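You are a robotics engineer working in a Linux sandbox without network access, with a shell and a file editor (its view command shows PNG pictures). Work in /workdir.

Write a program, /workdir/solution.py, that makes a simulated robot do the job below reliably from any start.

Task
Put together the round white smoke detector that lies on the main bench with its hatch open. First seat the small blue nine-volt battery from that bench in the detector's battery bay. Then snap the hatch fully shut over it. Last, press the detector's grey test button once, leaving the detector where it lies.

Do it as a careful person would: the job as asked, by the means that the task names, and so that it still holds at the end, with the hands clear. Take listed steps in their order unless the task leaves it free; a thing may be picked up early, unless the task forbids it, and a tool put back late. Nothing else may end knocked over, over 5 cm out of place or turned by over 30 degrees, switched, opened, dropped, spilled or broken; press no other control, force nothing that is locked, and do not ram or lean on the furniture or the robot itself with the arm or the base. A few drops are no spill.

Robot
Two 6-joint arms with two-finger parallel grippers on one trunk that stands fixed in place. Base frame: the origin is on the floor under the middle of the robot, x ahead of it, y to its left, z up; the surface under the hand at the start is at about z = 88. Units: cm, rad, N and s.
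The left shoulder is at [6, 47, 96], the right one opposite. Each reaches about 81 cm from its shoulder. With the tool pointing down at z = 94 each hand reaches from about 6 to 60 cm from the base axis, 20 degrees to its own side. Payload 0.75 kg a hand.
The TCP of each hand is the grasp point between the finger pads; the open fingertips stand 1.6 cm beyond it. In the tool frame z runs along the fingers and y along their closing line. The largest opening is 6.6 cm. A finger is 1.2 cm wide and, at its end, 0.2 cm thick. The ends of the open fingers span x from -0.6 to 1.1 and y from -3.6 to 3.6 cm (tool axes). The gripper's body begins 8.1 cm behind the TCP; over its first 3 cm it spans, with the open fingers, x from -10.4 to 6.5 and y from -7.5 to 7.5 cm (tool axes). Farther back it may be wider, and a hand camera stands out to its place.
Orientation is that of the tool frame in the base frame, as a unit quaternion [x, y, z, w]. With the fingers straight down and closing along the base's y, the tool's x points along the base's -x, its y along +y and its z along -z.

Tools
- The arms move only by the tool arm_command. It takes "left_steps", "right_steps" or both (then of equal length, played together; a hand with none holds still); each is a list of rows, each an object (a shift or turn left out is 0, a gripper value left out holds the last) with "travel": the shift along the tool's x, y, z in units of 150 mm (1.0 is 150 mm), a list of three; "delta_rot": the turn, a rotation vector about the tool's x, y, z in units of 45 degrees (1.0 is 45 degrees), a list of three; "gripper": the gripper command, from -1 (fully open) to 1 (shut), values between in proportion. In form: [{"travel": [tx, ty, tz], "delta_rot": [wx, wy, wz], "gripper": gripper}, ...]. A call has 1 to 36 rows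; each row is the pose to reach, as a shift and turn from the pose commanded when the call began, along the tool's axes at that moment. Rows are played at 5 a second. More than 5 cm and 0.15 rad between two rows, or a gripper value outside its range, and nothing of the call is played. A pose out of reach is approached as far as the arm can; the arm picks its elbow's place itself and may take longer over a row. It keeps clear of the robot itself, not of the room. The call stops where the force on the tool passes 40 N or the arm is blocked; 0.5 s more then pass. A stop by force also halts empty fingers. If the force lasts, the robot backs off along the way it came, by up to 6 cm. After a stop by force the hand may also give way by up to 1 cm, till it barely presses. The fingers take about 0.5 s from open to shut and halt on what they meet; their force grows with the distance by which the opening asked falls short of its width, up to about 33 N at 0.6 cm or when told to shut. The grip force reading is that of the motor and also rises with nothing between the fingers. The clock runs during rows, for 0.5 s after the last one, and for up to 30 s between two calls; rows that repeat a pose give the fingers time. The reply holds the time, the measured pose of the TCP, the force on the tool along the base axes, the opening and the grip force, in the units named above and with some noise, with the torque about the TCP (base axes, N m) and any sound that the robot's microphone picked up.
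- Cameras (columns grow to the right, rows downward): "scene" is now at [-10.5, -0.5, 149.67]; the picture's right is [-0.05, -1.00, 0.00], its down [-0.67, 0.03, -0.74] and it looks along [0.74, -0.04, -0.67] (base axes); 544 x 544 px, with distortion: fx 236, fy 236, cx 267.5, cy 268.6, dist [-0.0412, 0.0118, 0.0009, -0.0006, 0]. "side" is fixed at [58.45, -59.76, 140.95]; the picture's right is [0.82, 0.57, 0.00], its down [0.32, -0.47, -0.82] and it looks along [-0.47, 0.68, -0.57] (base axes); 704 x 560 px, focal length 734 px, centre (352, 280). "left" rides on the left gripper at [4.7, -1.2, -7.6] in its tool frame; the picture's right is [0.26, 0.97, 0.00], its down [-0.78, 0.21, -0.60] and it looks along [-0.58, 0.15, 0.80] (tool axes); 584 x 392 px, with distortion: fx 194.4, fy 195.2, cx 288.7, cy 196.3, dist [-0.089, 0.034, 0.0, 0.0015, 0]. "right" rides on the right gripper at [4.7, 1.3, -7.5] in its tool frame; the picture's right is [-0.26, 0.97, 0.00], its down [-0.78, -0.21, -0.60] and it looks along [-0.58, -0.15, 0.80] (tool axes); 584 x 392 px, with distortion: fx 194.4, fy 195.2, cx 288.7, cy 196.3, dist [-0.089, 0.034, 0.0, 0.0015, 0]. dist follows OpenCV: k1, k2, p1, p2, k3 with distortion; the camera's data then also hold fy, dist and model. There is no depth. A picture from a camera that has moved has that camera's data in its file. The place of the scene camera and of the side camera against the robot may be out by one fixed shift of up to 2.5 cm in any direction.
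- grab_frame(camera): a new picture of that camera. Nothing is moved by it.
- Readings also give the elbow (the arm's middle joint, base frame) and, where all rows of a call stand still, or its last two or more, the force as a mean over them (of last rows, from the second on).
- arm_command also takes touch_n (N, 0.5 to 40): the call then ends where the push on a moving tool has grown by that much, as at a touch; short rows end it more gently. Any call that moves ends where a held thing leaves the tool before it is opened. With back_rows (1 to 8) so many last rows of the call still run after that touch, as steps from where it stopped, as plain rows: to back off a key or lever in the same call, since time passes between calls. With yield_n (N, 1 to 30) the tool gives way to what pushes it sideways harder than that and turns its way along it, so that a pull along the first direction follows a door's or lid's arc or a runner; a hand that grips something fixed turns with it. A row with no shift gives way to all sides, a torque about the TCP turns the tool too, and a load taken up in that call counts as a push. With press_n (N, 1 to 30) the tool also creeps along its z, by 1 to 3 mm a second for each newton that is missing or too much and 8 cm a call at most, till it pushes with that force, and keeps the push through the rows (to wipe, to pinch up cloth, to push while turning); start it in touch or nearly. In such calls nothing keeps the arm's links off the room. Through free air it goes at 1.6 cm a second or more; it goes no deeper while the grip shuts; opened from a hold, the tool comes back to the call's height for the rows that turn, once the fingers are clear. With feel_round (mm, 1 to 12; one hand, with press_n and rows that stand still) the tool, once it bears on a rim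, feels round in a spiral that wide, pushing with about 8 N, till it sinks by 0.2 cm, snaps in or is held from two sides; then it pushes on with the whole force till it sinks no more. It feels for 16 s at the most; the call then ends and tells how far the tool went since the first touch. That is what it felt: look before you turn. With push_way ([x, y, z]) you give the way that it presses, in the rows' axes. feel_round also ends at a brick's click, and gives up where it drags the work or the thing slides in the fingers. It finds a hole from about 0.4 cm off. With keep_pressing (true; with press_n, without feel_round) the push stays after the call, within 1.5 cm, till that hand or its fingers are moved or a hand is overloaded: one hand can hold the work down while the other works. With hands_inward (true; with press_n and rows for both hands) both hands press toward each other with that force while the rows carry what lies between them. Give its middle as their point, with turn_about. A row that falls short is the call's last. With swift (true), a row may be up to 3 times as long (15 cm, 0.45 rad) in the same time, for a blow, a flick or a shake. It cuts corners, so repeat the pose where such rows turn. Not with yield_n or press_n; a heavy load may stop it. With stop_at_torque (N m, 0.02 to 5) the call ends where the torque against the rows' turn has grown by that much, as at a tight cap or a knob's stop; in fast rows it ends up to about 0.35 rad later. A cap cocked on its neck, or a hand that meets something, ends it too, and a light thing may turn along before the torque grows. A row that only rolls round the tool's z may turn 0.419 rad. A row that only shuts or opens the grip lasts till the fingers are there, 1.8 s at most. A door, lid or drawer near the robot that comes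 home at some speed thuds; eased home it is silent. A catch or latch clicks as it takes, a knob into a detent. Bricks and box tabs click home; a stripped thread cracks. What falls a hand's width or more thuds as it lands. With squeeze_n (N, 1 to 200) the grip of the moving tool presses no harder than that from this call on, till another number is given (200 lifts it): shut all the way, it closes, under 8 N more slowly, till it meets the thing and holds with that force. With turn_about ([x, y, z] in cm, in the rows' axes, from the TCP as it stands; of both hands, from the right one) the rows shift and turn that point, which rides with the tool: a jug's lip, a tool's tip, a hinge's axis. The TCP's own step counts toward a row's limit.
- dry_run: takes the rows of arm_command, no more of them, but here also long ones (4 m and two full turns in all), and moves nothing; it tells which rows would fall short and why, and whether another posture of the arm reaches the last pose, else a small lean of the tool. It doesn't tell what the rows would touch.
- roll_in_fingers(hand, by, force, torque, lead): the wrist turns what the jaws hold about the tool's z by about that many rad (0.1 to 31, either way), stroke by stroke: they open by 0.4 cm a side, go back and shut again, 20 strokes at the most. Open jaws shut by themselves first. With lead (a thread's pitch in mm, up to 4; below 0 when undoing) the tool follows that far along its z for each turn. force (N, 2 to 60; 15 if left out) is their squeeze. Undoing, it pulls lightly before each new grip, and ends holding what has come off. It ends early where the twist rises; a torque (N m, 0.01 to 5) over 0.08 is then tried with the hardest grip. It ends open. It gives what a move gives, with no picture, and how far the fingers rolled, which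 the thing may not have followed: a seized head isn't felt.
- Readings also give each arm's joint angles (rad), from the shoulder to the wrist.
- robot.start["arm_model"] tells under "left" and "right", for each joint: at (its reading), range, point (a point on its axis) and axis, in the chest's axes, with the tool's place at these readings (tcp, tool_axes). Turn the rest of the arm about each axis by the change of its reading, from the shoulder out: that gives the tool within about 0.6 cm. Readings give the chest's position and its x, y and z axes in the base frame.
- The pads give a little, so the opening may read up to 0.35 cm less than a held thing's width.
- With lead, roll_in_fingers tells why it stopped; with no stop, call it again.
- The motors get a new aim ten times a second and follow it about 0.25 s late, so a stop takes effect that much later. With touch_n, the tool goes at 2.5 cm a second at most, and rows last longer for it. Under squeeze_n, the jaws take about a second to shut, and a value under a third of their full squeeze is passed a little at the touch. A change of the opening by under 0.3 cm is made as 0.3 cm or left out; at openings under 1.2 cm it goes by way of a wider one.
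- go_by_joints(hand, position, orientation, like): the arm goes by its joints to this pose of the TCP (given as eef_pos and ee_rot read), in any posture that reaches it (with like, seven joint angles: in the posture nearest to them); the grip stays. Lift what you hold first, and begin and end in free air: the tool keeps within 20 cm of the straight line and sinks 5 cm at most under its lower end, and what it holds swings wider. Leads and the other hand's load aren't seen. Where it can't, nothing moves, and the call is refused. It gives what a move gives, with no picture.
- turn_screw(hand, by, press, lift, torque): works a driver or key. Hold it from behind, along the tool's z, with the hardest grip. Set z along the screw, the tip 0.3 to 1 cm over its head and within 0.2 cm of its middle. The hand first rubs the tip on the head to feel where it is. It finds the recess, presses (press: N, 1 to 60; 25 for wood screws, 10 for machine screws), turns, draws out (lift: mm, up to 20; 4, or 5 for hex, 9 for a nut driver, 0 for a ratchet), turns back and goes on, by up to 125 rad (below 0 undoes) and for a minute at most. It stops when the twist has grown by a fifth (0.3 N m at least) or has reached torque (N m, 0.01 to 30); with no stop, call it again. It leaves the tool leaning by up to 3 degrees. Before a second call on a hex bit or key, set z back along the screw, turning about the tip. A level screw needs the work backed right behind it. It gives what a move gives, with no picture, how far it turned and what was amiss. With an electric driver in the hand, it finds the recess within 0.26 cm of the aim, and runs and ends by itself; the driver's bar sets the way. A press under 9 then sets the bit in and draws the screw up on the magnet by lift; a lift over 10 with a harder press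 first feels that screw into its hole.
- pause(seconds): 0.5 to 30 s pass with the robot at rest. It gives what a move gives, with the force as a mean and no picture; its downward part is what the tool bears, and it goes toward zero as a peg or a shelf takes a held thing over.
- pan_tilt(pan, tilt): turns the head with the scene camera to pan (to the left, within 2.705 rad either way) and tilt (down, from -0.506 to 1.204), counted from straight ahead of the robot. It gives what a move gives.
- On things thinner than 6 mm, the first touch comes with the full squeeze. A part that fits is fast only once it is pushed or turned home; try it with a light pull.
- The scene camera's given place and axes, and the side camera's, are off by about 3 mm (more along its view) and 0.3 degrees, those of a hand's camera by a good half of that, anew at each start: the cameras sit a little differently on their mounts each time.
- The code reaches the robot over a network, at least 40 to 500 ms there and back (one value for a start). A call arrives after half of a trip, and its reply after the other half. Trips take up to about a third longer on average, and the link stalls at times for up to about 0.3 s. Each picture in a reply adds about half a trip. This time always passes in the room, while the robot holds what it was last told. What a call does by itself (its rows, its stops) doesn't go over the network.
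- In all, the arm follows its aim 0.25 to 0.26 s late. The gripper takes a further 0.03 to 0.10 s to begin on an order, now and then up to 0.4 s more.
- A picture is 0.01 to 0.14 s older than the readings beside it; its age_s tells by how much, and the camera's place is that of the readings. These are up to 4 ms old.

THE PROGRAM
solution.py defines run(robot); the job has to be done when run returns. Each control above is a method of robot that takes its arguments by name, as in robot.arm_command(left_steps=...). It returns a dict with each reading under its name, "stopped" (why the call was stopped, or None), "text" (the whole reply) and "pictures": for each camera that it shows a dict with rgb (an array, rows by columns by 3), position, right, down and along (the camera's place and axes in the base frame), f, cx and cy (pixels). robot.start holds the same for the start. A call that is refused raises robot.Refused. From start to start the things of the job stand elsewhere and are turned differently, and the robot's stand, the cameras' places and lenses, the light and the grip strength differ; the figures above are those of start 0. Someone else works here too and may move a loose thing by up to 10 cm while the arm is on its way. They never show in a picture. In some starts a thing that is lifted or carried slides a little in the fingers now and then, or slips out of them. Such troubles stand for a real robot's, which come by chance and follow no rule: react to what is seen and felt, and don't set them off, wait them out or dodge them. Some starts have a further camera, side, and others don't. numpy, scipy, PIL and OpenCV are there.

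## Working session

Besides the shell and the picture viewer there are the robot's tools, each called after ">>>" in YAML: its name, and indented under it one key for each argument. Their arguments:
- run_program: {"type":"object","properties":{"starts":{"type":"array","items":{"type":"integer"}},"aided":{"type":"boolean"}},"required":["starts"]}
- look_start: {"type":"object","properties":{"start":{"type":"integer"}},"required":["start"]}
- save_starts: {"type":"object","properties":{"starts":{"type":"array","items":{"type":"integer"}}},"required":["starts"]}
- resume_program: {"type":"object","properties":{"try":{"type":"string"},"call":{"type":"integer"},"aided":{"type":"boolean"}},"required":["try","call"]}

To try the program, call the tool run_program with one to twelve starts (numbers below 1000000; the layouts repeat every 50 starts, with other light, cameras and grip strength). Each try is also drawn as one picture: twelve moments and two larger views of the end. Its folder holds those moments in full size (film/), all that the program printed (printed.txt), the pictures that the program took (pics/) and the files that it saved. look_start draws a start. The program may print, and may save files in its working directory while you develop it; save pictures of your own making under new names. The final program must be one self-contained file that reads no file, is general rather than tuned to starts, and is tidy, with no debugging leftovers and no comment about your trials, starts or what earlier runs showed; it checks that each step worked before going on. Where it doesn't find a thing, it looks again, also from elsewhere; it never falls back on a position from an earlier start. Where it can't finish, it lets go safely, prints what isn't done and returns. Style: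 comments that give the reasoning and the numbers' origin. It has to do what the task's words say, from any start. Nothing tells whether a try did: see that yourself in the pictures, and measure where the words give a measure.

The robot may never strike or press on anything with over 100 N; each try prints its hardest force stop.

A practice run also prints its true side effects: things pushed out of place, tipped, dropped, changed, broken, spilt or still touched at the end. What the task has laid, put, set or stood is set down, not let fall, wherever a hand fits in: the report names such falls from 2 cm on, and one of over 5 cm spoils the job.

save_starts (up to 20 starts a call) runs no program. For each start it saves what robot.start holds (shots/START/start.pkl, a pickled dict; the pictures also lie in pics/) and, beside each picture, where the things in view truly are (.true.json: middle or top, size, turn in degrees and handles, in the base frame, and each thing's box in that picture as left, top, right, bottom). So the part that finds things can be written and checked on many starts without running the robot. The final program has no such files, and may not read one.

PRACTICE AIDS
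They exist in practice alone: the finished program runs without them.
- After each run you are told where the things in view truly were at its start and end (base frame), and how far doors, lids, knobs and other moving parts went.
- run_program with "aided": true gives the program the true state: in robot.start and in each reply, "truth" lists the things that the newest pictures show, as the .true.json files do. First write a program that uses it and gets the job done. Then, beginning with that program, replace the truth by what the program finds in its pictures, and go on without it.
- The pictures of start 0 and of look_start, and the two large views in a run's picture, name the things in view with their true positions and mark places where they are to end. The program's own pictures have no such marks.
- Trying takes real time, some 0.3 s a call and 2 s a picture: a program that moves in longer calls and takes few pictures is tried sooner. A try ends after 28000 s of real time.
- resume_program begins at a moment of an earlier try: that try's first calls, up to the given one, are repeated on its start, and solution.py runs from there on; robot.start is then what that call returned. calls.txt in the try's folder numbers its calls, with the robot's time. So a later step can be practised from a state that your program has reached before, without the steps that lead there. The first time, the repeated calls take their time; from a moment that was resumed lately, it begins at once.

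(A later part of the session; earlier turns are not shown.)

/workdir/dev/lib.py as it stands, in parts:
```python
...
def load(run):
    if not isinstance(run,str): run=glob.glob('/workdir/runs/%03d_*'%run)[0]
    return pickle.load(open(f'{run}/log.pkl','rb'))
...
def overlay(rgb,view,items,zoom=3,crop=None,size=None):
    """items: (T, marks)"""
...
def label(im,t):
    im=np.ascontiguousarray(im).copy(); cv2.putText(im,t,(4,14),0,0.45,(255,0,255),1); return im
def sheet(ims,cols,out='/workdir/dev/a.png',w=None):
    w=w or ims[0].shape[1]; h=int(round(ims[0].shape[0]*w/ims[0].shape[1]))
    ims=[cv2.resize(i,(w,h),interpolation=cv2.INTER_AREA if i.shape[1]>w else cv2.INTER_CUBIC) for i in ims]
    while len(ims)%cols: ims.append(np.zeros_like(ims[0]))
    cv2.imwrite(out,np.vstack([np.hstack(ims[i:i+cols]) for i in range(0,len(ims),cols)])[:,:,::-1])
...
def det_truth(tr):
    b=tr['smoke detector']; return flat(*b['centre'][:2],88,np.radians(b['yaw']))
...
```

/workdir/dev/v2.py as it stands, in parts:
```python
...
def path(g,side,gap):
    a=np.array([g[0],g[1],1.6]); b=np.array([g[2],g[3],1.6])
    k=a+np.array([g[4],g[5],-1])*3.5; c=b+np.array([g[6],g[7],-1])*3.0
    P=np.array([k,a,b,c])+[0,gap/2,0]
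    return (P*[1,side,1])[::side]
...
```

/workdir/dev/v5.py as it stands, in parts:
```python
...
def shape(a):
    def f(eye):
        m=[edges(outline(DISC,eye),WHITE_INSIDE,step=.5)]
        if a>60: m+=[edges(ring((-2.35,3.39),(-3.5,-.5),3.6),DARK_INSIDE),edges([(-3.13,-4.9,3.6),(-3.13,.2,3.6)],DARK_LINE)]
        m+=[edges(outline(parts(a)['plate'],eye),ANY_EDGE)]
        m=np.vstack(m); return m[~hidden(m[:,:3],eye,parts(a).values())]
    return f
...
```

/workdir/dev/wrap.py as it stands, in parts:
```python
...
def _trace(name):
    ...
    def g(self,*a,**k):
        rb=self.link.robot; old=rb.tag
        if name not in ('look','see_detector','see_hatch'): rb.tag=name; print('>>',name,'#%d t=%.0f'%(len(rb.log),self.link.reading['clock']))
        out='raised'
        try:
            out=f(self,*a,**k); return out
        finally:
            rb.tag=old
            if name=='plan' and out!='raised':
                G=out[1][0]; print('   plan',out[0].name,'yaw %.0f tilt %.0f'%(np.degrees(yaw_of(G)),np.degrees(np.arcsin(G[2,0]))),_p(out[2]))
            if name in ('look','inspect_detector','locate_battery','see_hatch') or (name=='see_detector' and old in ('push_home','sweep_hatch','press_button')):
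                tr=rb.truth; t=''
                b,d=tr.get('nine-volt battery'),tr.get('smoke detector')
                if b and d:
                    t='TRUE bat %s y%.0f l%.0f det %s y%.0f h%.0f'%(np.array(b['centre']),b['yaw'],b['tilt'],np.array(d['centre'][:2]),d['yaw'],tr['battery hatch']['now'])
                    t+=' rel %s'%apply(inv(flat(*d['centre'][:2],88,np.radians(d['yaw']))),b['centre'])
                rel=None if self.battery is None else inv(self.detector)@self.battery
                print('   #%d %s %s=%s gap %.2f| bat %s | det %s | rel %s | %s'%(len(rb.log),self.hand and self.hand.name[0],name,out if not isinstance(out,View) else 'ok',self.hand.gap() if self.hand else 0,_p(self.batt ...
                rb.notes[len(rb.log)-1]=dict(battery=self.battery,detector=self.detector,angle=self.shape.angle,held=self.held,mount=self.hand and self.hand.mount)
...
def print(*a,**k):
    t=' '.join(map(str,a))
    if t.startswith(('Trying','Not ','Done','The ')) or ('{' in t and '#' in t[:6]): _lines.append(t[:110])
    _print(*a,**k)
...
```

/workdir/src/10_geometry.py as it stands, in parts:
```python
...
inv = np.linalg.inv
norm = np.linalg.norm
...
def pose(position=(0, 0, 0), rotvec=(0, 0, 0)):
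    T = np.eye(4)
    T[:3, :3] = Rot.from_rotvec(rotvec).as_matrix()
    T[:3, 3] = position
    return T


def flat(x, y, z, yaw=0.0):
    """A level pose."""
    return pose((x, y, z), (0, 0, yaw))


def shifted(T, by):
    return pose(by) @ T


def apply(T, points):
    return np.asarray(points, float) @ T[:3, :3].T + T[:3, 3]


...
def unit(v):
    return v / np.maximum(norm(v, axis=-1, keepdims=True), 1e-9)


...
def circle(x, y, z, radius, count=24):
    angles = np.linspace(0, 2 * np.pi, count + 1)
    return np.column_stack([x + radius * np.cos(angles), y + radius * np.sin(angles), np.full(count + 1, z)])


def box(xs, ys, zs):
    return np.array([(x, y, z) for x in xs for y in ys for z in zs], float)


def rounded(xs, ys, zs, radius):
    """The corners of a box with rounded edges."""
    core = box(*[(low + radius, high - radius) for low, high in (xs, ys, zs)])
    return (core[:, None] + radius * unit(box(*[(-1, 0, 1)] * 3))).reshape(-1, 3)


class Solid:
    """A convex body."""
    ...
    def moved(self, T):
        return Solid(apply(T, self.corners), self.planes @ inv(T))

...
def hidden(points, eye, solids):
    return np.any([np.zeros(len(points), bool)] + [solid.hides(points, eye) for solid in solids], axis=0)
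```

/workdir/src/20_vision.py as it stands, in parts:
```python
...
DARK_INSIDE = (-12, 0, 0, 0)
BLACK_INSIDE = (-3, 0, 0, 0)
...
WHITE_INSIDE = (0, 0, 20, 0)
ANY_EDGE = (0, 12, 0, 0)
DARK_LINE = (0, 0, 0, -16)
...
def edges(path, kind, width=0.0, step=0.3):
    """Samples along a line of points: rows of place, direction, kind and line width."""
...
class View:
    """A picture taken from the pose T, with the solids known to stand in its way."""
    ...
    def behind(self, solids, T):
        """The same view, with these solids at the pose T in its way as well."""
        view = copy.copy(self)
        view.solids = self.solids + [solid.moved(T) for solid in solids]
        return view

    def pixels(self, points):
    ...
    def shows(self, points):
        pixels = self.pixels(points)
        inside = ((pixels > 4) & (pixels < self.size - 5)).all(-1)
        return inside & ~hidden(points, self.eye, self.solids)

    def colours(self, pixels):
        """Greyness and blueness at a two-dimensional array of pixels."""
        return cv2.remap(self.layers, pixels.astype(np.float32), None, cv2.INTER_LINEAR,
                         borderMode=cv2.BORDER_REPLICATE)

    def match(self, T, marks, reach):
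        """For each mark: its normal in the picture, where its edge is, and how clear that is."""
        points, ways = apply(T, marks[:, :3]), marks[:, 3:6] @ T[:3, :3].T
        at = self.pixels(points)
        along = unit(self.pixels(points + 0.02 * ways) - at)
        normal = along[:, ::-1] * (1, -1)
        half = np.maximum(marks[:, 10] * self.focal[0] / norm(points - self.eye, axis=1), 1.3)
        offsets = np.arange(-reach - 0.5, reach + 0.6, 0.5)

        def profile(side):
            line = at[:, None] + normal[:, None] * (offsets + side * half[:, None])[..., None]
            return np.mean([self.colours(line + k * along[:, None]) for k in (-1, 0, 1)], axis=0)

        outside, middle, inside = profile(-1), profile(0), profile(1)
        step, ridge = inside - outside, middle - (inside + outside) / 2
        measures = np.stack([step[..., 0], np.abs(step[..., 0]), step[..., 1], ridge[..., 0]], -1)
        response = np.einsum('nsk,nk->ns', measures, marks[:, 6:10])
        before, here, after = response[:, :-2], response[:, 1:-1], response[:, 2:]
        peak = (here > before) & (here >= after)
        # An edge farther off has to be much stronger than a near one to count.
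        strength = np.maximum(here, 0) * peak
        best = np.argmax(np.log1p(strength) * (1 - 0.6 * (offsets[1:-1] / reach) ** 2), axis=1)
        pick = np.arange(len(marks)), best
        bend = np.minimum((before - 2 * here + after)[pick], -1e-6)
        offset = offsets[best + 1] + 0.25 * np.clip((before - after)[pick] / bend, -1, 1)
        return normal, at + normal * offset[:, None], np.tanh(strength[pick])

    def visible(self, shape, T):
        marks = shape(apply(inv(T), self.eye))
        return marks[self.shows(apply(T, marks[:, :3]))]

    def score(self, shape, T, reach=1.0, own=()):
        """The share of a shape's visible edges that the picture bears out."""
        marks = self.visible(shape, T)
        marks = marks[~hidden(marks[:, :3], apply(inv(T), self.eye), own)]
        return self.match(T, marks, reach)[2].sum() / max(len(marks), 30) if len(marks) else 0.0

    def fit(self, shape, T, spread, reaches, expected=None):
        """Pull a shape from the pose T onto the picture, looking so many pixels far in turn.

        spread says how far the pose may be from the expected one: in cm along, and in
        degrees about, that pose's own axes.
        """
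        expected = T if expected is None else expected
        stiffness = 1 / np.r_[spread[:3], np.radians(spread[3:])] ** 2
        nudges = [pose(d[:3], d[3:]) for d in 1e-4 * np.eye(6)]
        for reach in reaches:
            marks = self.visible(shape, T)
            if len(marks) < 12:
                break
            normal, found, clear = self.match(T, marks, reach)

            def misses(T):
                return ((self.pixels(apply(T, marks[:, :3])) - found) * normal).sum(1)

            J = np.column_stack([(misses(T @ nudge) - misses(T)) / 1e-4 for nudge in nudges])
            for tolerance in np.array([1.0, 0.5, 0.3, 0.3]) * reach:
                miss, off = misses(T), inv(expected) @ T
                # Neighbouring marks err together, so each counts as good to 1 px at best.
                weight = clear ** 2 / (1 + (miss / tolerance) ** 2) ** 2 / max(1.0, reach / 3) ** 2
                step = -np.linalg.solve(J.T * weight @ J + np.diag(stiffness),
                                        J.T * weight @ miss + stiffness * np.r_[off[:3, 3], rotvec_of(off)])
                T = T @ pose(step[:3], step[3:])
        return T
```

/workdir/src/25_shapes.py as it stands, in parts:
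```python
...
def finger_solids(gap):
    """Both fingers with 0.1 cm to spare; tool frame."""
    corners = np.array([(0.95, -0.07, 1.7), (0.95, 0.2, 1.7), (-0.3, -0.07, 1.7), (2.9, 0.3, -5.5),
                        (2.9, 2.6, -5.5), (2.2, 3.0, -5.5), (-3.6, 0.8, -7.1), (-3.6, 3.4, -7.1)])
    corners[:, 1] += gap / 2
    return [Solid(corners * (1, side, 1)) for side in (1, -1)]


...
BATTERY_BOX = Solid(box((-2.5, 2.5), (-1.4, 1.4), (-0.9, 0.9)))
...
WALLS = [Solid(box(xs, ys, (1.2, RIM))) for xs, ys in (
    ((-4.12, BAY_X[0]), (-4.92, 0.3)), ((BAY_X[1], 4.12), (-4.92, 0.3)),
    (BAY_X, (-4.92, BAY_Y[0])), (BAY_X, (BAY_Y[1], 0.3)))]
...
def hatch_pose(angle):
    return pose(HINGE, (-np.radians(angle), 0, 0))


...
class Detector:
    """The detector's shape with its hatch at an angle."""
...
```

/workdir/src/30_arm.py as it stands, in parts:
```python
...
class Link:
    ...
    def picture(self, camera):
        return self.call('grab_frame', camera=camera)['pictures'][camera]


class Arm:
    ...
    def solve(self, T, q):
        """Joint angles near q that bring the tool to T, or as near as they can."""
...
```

```bash
cd /workdir; cp -r src src_v1; python3 - <<'EOF'
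import re
p='/workdir/src/20_vision.py'; s=open(p).read()
s=s.replace('''    def match(self, T, marks, reach):
        """For each mark: its normal in the picture, where its edge is, and how clear that is."""
        points, ways = apply(T, marks[:, :3]), marks[:, 3:6] @ T[:3, :3].T
        at = self.pixels(points)
        along = unit(self.pixels(points + 0.02 * ways) - at)
        normal = along[:, ::-1] * (1, -1)
''','''    def project(self, T, marks):
        """The marks' places in the room, and their places, directions and normals in the picture."""
        points, ways = apply(T, marks[:, :3]), marks[:, 3:6] @ T[:3, :3].T
        at = self.pixels(points)
        along = unit(self.pixels(points + 0.02 * ways) - at)
        return points, at, along, along[:, ::-1] * (1, -1)

    def match(self, T, marks, reach):
        """For each mark: its normal in the picture, where its edge is, and how clear that is."""
        points, at, along, normal = self.project(T, marks)
''')
s=s.replace('''    def fit(self, shape''','''    def search(self, shape, T, span, count):
        """T, shifted by up to span cm to the best few places for a fit to begin at."""
        marks = shape(apply(inv(T), self.eye))
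        marks = marks[marks[:, 9] == 0][::2]
        points, _, _, normal = self.project(T, marks)
        shifts = box(*[np.linspace(-span, span, 13)] * 3)
        at = self.pixels(points + shifts[:, None])
        # Colours are compared a grid step apart, so that no edge falls between two shifts.
        apart = normal * np.maximum(span / 12 * self.focal[0] / norm(points - self.eye, axis=1), 1.5)[:, None]
        step = self.colours(at + apart) - self.colours(at - apart)
        clear = np.tanh(np.maximum(step[..., 0] * marks[:, 6] + np.abs(step[..., 0]) * marks[:, 7] + step[..., 1] * marks[:, 8], 0))
        free = self.free()
        seen = np.all([cv2.remap(free, (at + k * apart).astype(np.float32), None, cv2.INTER_NEAREST) for k in (-1, 1)], axis=0)
        votes = ((clear - 0.5) * seen).sum(1)
        best = []
        for _ in range(count):
            best.append(shifts[np.argmax(votes)])
            votes[norm(shifts - best[-1], axis=1) < span / 3] = -np.inf
        return [shifted(T, shift) for shift in best]

    def free(self):
        """Which pixels no solid covers."""
        free = np.ones(self.size[::-1], np.uint8)
        for solid in self.solids:
            outline = edges(solid.outline(self.eye), ANY_EDGE, step=0.1)[:, :3]
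            cv2.fillPoly(free, [self.pixels(outline).round().astype(np.int32)], 0)
        return free

    def fit(self, shape''')
open(p,'w').write(s)
EOF
cat >> dev/lib.py <<'EOF'
def dset(name='set1'): return pickle.load(open('/workdir/dev/%s.pkl'%name,'rb'))
def eview(e): return View(e['p'],e['tool']@e['mount']).behind(finger_solids(e['gap']),e['tool'])
def eshape(e): return Detector(max(0,e['tr']['battery hatch']['now']))
def ebat(e):
    b=e['tr']['nine-volt battery']; return flat(*b['centre'],np.radians(b['yaw']))@pose(rotvec=(0,-np.radians(b['tilt']) if b['tilt']>9 else 0,0))
def held(e): return 2<e['gap']<4.86 and e['tag'] in('insert','set_down','let_go','pick') and norm(e['tool'][:3,3]-ebat(e)[:3,3])<3.5
EOF
cat > dev/x1.py <<'EOF'
# reference detector poses by wide multi-start
exec(open('/workdir/dev/lib.py').read())
from multiprocessing import Pool
S=dset(); 
def job(e):
    v=eview(e); sh=eshape(e); D=det_truth(e['tr'])
    if held(e):
        B=e['note']['battery'] if e['note'] and e['note']['battery'] is not None else ebat(e)
        v=v.behind([BATTERY_BOX],B)
    else: v=v.behind([BATTERY_BOX],ebat(e))
    t=time.time()
    c=v.search(sh.edges,D,3.0,6); t1=time.time()-t
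    res=[]
    for T in c:
        T=v.fit(sh.edges,T,(1,1,1,3,3,4),(8,5,3,2,2))
        m=v.visible(sh.edges,T)
        res.append((v.score(sh.edges,T,1.0),v.score(disc_edges,T,1.5,sh.solids),v.score(sh.inner_edges,T,1.5),len(m),T))
    return res,t1,time.time()-t
if __name__=='__main__':
    R=Pool(2).map(job,S,8); pickle.dump(R,open('dev/R1.pkl','wb'))
    print(np.mean([r[1] for r in R]),np.mean([r[2] for r in R]))
    best=[max(r[0],key=lambda x:x[0]) for r in R]
    print(np.histogram([b[0] for b in best],np.arange(0,1.05,.1))[0])
    print(np.bincount([min(i for i,x in enumerate(r[0]) if norm(x[4][:3,3]-b[4][:3,3])<.15) for r,b in zip(R,best) if b[0]>.6]))
EOF
OMP_NUM_THREADS=1 OPENBLAS_NUM_THREADS=1 python3 dev/x1.py
```

```text
0.056978158615342334 0.4923918864235806
[ 22   2   3   0  10  29  87 130  97  18]
[250  36  20  12   8   6]
```

```bash
cd /workdir; cat > dev/x2.py <<'EOF'
exec(open('/workdir/dev/lib.py').read())
S=dset(); R=pickle.load(open('dev/R1.pkl','rb'))
best=[max(r[0],key=lambda x:x[0]) for r in R]
lo,hi=float(sys.argv[1]),float(sys.argv[2])
idx=[i for i,b in enumerate(best) if lo<=b[0]<hi]
idx=[idx[int(k)] for k in np.linspace(0,len(idx)-1,min(12,len(idx)))]
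ims=[]
for i in idx:
    e=S[i]; v=eview(e); b=best[i]
    if e['note'] and e['note']['battery'] is not None: v=v.behind([BATTERY_BOX],e['note']['battery'])
    ims.append(label(overlay(e['p']['rgb'],v,[(b[4],v.visible(eshape(e).edges,b[4]))],size=440),'%s %.2f %.2f %.2f n%d'%(e['id'],*b[:4])))
sheet(ims,4)
EOF
python3 dev/x2.py 0.4 0.68
```

```text
(no output)
```

View /workdir/dev/a.png

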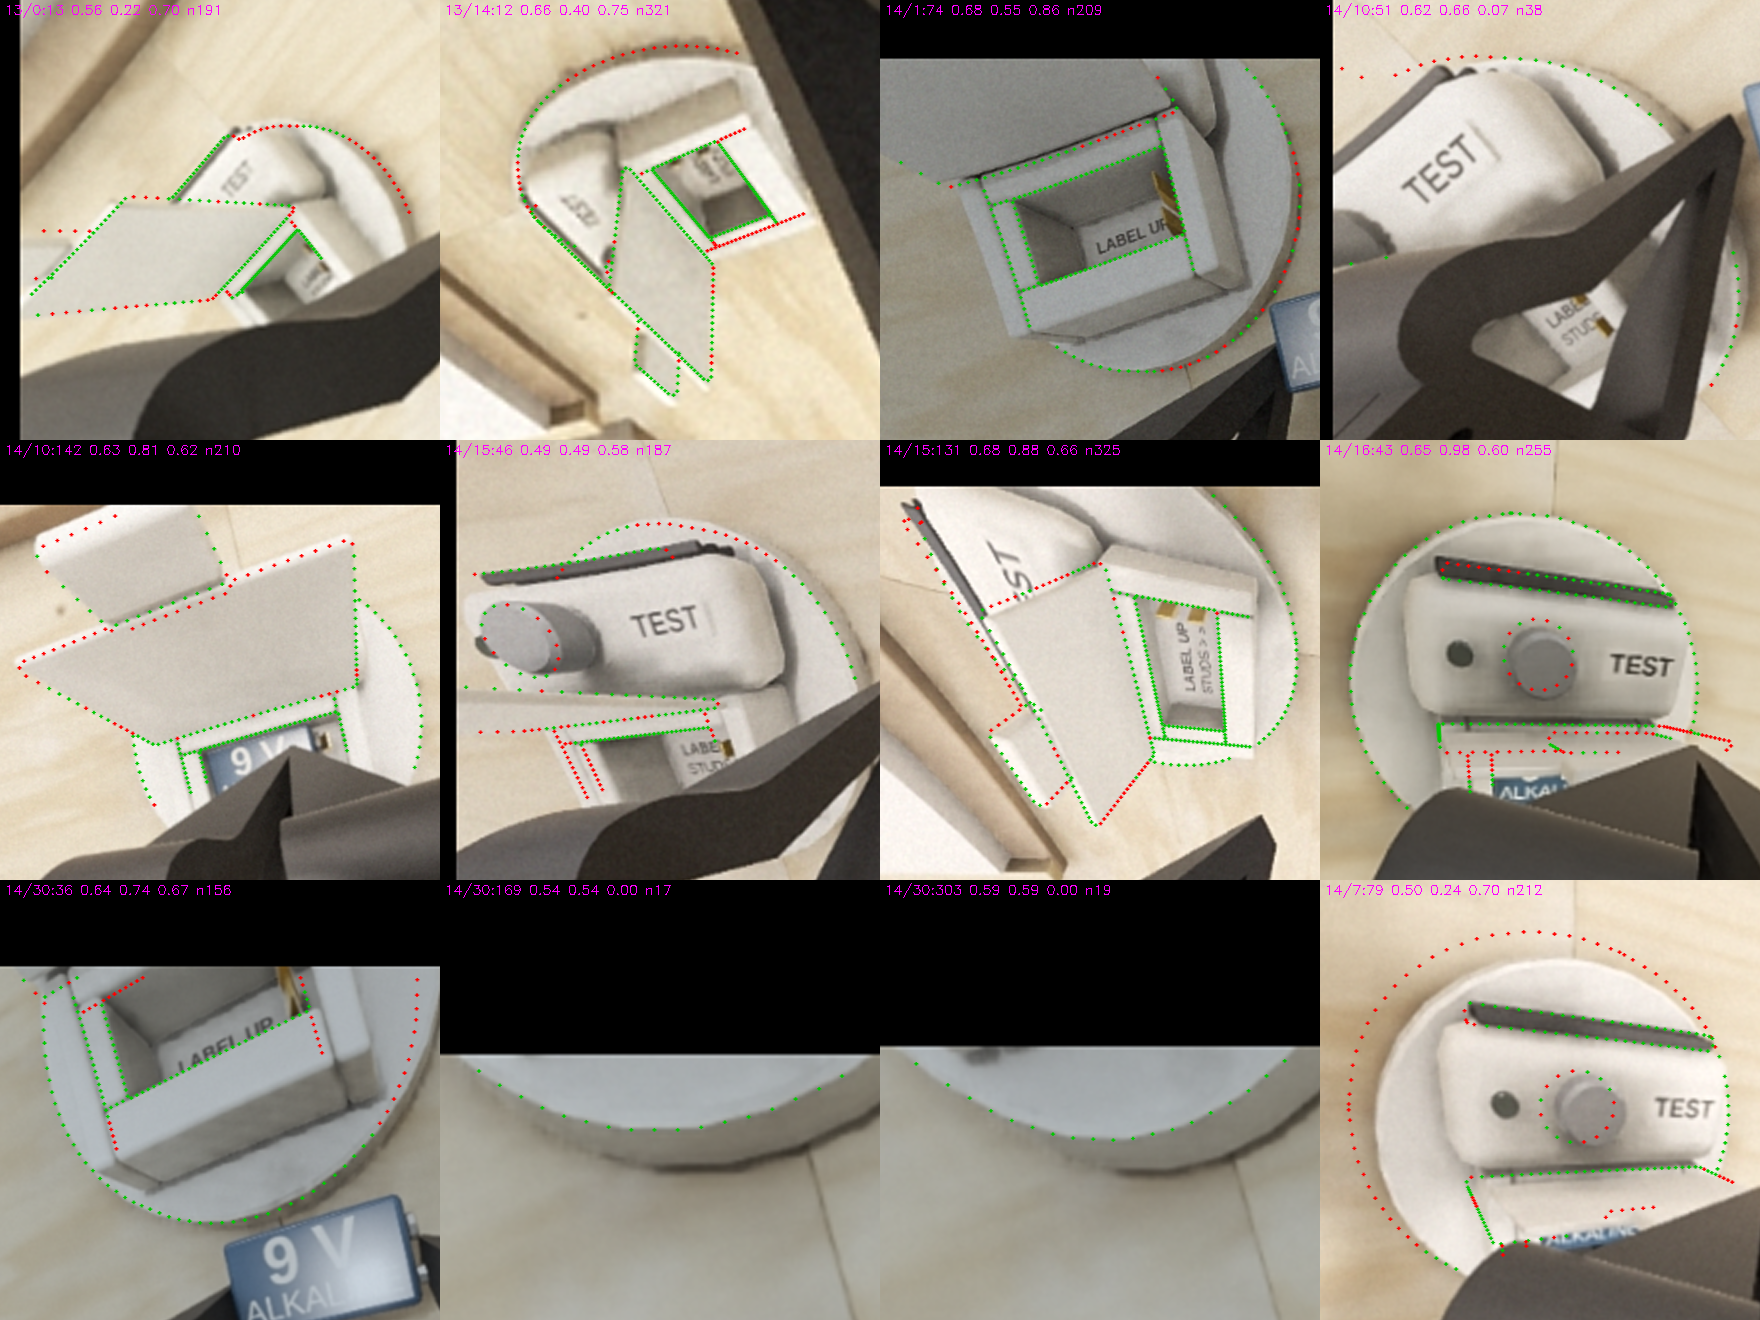

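```bash
cd /workdir; cat > dev/x3.py <<'EOF'
exec(open('/workdir/dev/lib.py').read())
S={e['id']:e for e in dset()}; R=dict(zip(S,pickle.load(open('dev/R1.pkl','rb'))))
ims=[]
for k in sys.argv[1].split(','):
    e=S[k]; v=eview(e); b=max(R[k][0],key=lambda x:x[0]); T=b[4]
    pts=v.pixels(apply(T,eshape(e).points)); pts=np.clip(pts,0,v.size)
    lo,hi=pts.min(0),pts.max(0); c=(lo+hi)/2; h=max(hi-lo)/2+5
    im=overlay(e['p']['rgb'],v,[],crop=(c[0],c[1],h),size=620).astype(float)
    a,b=np.percentile(im[im.sum(2)>200],[1,99.5]); im=np.clip((im-a*.8)/(b-a*.8)*255,0,255).astype(np.uint8)
    ims.append(label(im,k))
sheet(ims,3)
EOF
python3 - <<'EOF'
import pickle
print(' '.join(e['id']+'/'+e['tag'][:4] for e in pickle.load(open('/workdir/dev/set1.pkl','rb')) if e['id'].startswith(('14/26','14/7:','14/5:'))))
EOF
python3 dev/x3.py 14/15:46,14/16:43,14/1:74,14/1:91,14/1:124,14/16:13
```

```text
14/26:8/insp 14/26:17/insp 14/26:19/loca 14/26:21/loca 14/26:23/loca 14/26:25/loca 14/26:28/insp 14/26:30/pick 14/26:32/pick 14/26:34/pick 14/26:38/pick 14/26:40/set_ 14/26:44/set_ 14/26:48/insp 14/26:51/pick 14/26:53/pick 14/26:55/pick 14/26:59/pick 14/26:61/inse 14/26:63/inse 14/26:66/inse 14/26:68/push 14/26:72/push 14/26:75/swee 14/26:80/shut 14/26:82/pres 14/5:8/insp 14/5:10/loca 14/5:12/pick 14/5:14/pick 14/5:16/pick 14/5:20/pick 14/5:22/set_ 14/5:26/set_ 14/5:30/insp 14/5:34/pick 14/5:36/pick 14/5:38/pick 14/5:42/pick 14/5:44/inse 14/5:46/inse 14/5:48/let_ 14/5:50/set_ 14/5:54/set_ 14/5:58/loca 14/5:60/pick 14/5:62/pick 14/5:64/pick 14/5:74/inse 14/5:76/inse 14/5:79/inse 14/5:81/push 14/5:85/push 14/5:93/push 14/5:97/push 14/5:100/swee 14/5:105/shut 14/5:111/pres 14/7:8/insp 14/7:17/insp 14/7:19/loca 14/7:21/pick 14/7:23/pick 14/7:25/pick 14/7:28/pick 14/7:30/set_ 14/7:34/set_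 14/7:38/insp 14/7:42/pick 14/7:44/pick 14/7:46/pick 14/7:49/pick 14/7:51/inse 14/7:53/inse 14/7:58/inse 14/7:60/push 14/7:64/push 14/7:72/push 14/7:76/push 14/7:79/swee 14/7:84/shut 14/7:86/pres
```

View /workdir/dev/a.png

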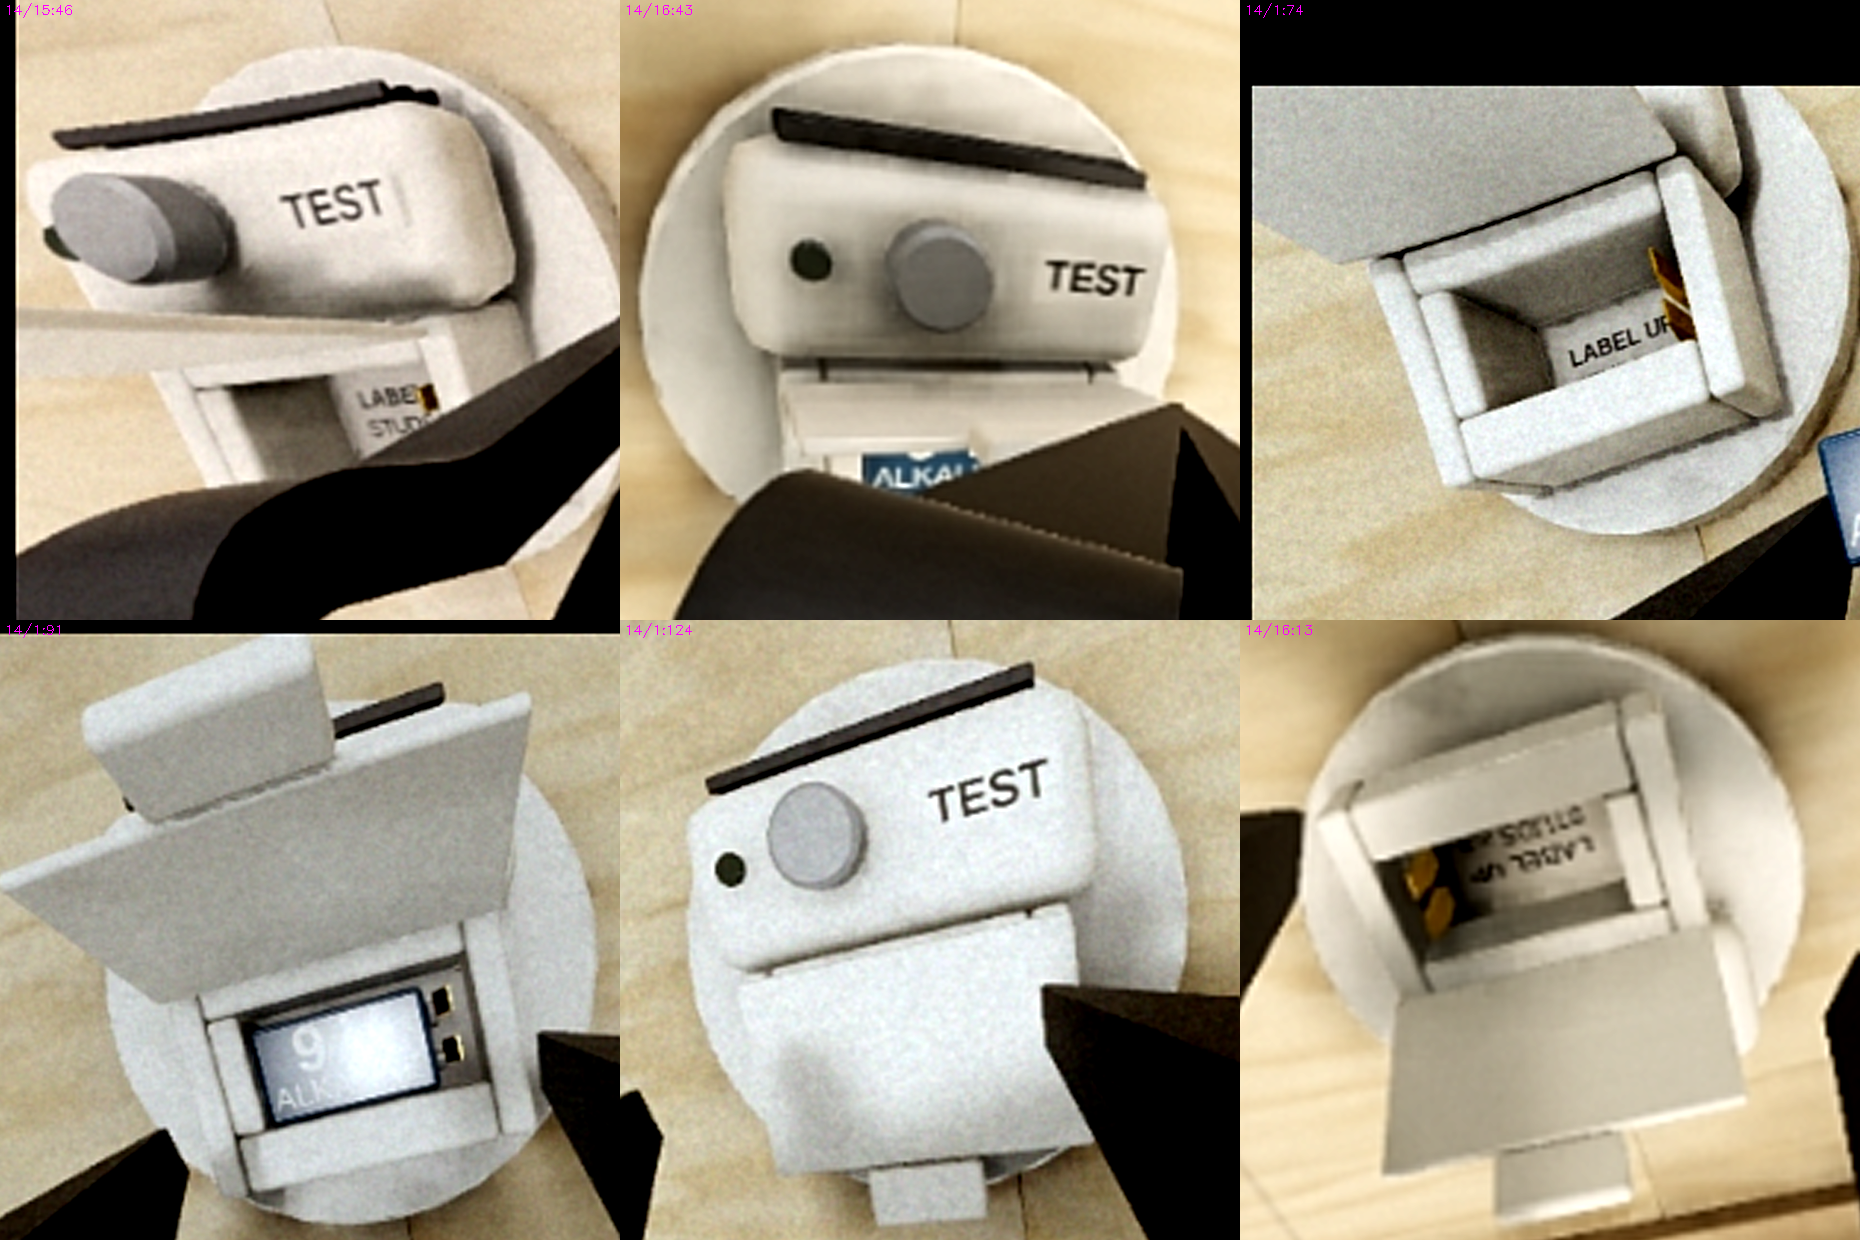

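```bash
cd /workdir; cat > dev/ba2.py <<'EOF'
exec(open('/workdir/dev/lib.py').read())
from multiprocessing import Pool
import os
P0=dict(R=6.95,h=1.2,bx0=-2.46,bx1=3.29,by0=-3.5,by1=-0.5,sx=3.28,wx=4.12,wy=-4.92,
 px=4.16,py0=-5.35,py1=-0.08,pz0=-0.17,pz1=0.1,tx=1.47,ty0=-6.98,ty1=-5.2,tz0=0.0,tz1=0.3,
 vx=3.7,vy0=4.85,vy1=5.25,vz0=3.3,vz1=3.6,br=1.0,bz=4.65,lx=-3.0,ly=3.0,lz=3.7,lr=0.35,rim=3.6)
if os.path.exists('dev/P.pkl'): P0.update(pickle.load(open('dev/P.pkl','rb')))
MIX=(0,7,10,0)
def model(P,angle,eye):
    g=type('P',(),P); H=hatch_pose(angle)
    plate=Solid(box((-g.px,g.px),(g.py0,g.py1),(g.pz0,g.pz1))).moved(H); tab=Solid(box((-g.tx,g.tx),(g.ty0,g.ty1),(g.tz0,g.tz1))).moved(H)
    vent=Solid(box((-g.vx,g.vx),(g.vy0,g.vy1),(g.vz0,g.vz1)))
    M={}
    M['disc']=edges(circle(0,0,g.h,g.R,64),WHITE_INSIDE,step=0.6)
    M['plate']=edges(plate.outline(eye),MIX); M['tab']=edges(tab.outline(eye),MIX)
    M['vent']=edges(vent.outline(eye),BLACK_INSIDE)
    M['button']=edges(circle(-1,3,g.bz,g.br,16),ANY_EDGE,step=0.4)
    M['lamp']=edges(circle(g.lx,g.ly,g.lz,g.lr,8),BLACK_INSIDE,step=0.25)
    M['block']=edges([(-g.wx,0.2,g.rim),(-g.wx,g.wy,g.rim),(g.wx,g.wy,g.rim),(g.wx,0.2,g.rim)],MIX) if angle>45 else np.zeros((0,11))
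    if angle>45:
        M['bay']=edges(box((g.bx0,g.bx1),(g.by0,g.by1),[g.rim])[[0,2,3,1,0]],DARK_INSIDE,step=0.2)
        M['seam']=np.vstack([edges(box(xs,ys,[g.rim]),DARK_LINE,0.08,0.2) for xs,ys in (([-g.sx],(-4.8,0.1)),([g.sx],(-4.8,-3.6)),([g.sx],(-0.4,0.1)),((-3.2,-2.55),[g.by0]),((-3.2,-2.55),[g.by1]))])
    solids=[Solid(rounded((-4.4,4.4),(0.5,4.8),(0,3.6),0.6)),Solid(np.vstack([circle(-1,3,z,0.95,12)[1:] for z in (3.6,4.6)]))]+WALLS+[plate,tab]
    names=np.concatenate([[k]*len(m) for k,m in M.items()])
    return np.vstack(list(M.values())),names,solids
def shape_of(P,angle):
    def f(eye):
        m,n,so=model(P,angle,eye); return m[~hidden(m[:,:3],eye,so)]
    return f
def ev(e):
    v=eview(e)
    B=e['note']['battery'] if held(e) and e['note'] and e['note']['battery'] is not None else None
    return v if B is None else v.behind([BATTERY_BOX],B)
def step(a):
    i,T,P,reach=a; e=S[i]; v=ev(e); ang=max(0,e['tr']['battery hatch']['now']); sh=shape_of(P,ang)
    T=v.fit(sh,T,(1,1,1,4,4,4),(reach,2,1.5))
    eye=apply(inv(T),v.eye); m,n,so=model(P,ang,eye); ok=~hidden(m[:,:3],eye,so)&v.shows(apply(T,m[:,:3]))
    nrm,found,clear=v.match(T,m[ok],reach)
    def miss(T,mm): return ((v.pixels(apply(T,mm[ok,:3]))-found)*nrm).sum(1)
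    r=miss(T,m); Jt=np.column_stack([(miss(T@pose(d[:3],d[3:]),m)-r)/1e-4 for d in 1e-4*np.eye(6)])
    Jp=[]
    for k in P:
        mm=model({**P,k:P[k]+1e-4},ang,eye)[0]
        d=(miss(T,mm)-r)/1e-4 if len(mm)==len(m) else 0*r
        Jp.append(d if np.abs(d).max()<200 else 0*r)
    Jp=np.array(Jp).T; w=clear**2/(1+(r/(0.5*reach))**2)**2
    A=Jt.T*w@Jt+np.eye(6); B=Jt.T*w@Jp; K=np.linalg.solve(A,np.c_[B,Jt.T*w@r])
    c1=v.match(T,m[ok],1.0)[2]
    return T,Jp.T*w@Jp-B.T@K[:,:-1],Jp.T*w@r-B.T@K[:,-1],n[ok],c1,r,w
S=dset(); R=pickle.load(open('dev/R1.pkl','rb')); best=[max(r[0],key=lambda x:x[0]) for r in R]
if __name__=='__main__':
    idx=[i for i,b in enumerate(best) if b[0]>0.64 and b[3]>150 and b[1]>.5 and S[i]['tag']!='push_home' and not(S[i]['id'].startswith('14/30') and i%3)]
    Ts={i:best[i][4] for i in idx}; print(len(idx)); P=dict(P0); pool=Pool(2)
    for it,reach in enumerate((4,3,3,2,2,2)):
        out=pool.map(step,[(i,Ts[i],P,reach) for i in idx],4)
        for i,o in zip(idx,out): Ts[i]=o[0]
        stiff=np.array([1e8 if k in('rim',) else 1e7 if k in('by0','by1') else 300 for k in P])
        H=sum(o[1] for o in out)+np.diag(stiff); gr=sum(o[2] for o in out)
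        d=-np.linalg.solve(H,gr)*1.3; P={k:P[k]+x for k,x in zip(P,d)}
        n=np.concatenate([o[3] for o in out]); c=np.concatenate([o[4] for o in out])
        print('%.3f'%c.mean(),' '.join('%s %.2f'%(k,c[n==k].mean()) for k in np.unique(n)))
    print(' '.join('%s=%.2f'%kv for kv in P.items())); pickle.dump(P,open('dev/P.pkl','wb')); pickle.dump(Ts,open('dev/Ts.pkl','wb'))
EOF
export OMP_NUM_THREADS=1 OPENBLAS_NUM_THREADS=1; rm -f dev/P.pkl; time python3 dev/ba2.py
```

```text
124
0.721 bay 0.96 block 0.62 button 0.61 disc 0.83 lamp 0.07 plate 0.56 seam 0.76 tab 0.57 vent 0.72
0.752 bay 0.97 block 0.62 button 0.71 disc 0.88 lamp 0.09 plate 0.58 seam 0.76 tab 0.69 vent 0.86
0.754 bay 0.97 block 0.62 button 0.69 disc 0.88 lamp 0.12 plate 0.58 seam 0.76 tab 0.69 vent 0.87
0.754 bay 0.97 block 0.62 button 0.67 disc 0.88 lamp 0.20 plate 0.59 seam 0.76 tab 0.70 vent 0.87
0.754 bay 0.97 block 0.62 button 0.67 disc 0.88 lamp 0.29 plate 0.58 seam 0.76 tab 0.70 vent 0.87
0.756 bay 0.97 block 0.62 button 0.66 disc 0.88 lamp 0.49 plate 0.58 seam 0.76 tab 0.69 vent 0.87
R=6.99 h=1.32 bx0=-2.45 bx1=3.31 by0=-3.50 by1=-0.50 sx=3.29 wx=4.16 wy=-4.94 px=4.19 py0=-5.50 py1=-0.06 pz0=-0.17 pz1=-0.04 tx=1.46 ty0=-7.07 ty1=-5.44 tz0=-0.17 tz1=0.24 vx=3.98 vy0=4.91 vy1=5.32 vz0=3.07 vz1=3.23 br=1.11 bz=4.53 lx=-3.46 ly=2.94 lz=3.85 lr=0.37 rim=3.60
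real	2m25.156s
user	4m34.128s
sys	0m0.919s
```

```bash
cd /workdir; cat > dev/x4.py <<'EOF'
exec(open('/workdir/dev/ba2.py').read().split("if __name__")[0])
Ts=pickle.load(open('dev/Ts.pkl','rb')); P=P0
ims=[]
for z in (3.3,3.6,3.9):
    X,Y=np.meshgrid(np.arange(-5.5,5.5,1/56),np.arange(6,-5.5,-1/56)); pts=np.stack([X,Y,np.full_like(X,z)],-1)
    acc=np.zeros(X.shape+(3,)); W=np.zeros(X.shape)
    for i,T in Ts.items():
        e=S[i]; v=ev(e); ang=max(0,e['tr']['battery hatch']['now']); eye=apply(inv(T),v.eye)
        if eye[1]<2 and ang>45: continue
        so=model(P,ang,eye)[2]; sub=pts[::8,::8].reshape(-1,3)
        ok=(v.shows(apply(T,sub))&~hidden(sub,eye,so[1:2]+so[-2:])).reshape(pts[::8,::8].shape[:2])
        ok=cv2.resize(cv2.erode(ok.astype(np.float32),np.ones((3,3))),X.shape[::-1])
        im=cv2.remap(e['p']['rgb'],v.pixels(apply(T,pts)).astype(np.float32),None,cv2.INTER_CUBIC).astype(float)
        if ok.sum()<5000: continue
        im/=np.percentile(im[ok>.5],90,axis=0); w=ok/norm(eye)**3; acc+=im*w[...,None]; W+=w
    im=np.clip(acc/(W[...,None]+1e-9)*230,0,255).astype(np.uint8)
    for k in range(-5,6):
        for j in range(-5,6): cv2.circle(im,(int((k+5.5)*56),int((6-j)*56)),1,(255,0,0),-1)
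    ims.append(label(im,'z=%.1f'%z))
sheet(ims,3,'dev/b.png')
ims=[]; ks=list(Ts)
for i in [ks[int(k)] for k in np.linspace(0,len(ks)-1,8)]:
    e=S[i]; v=ev(e); sh=shape_of(P,max(0,e['tr']['battery hatch']['now']))
    ims.append(label(overlay(e['p']['rgb'],v,[(Ts[i],v.visible(sh,Ts[i]))],size=470),'%s %.2f'%(e['id'],v.score(sh,Ts[i]))))
sheet(ims,4)
EOF
python3 dev/x4.py
```

```text
(no output)
```

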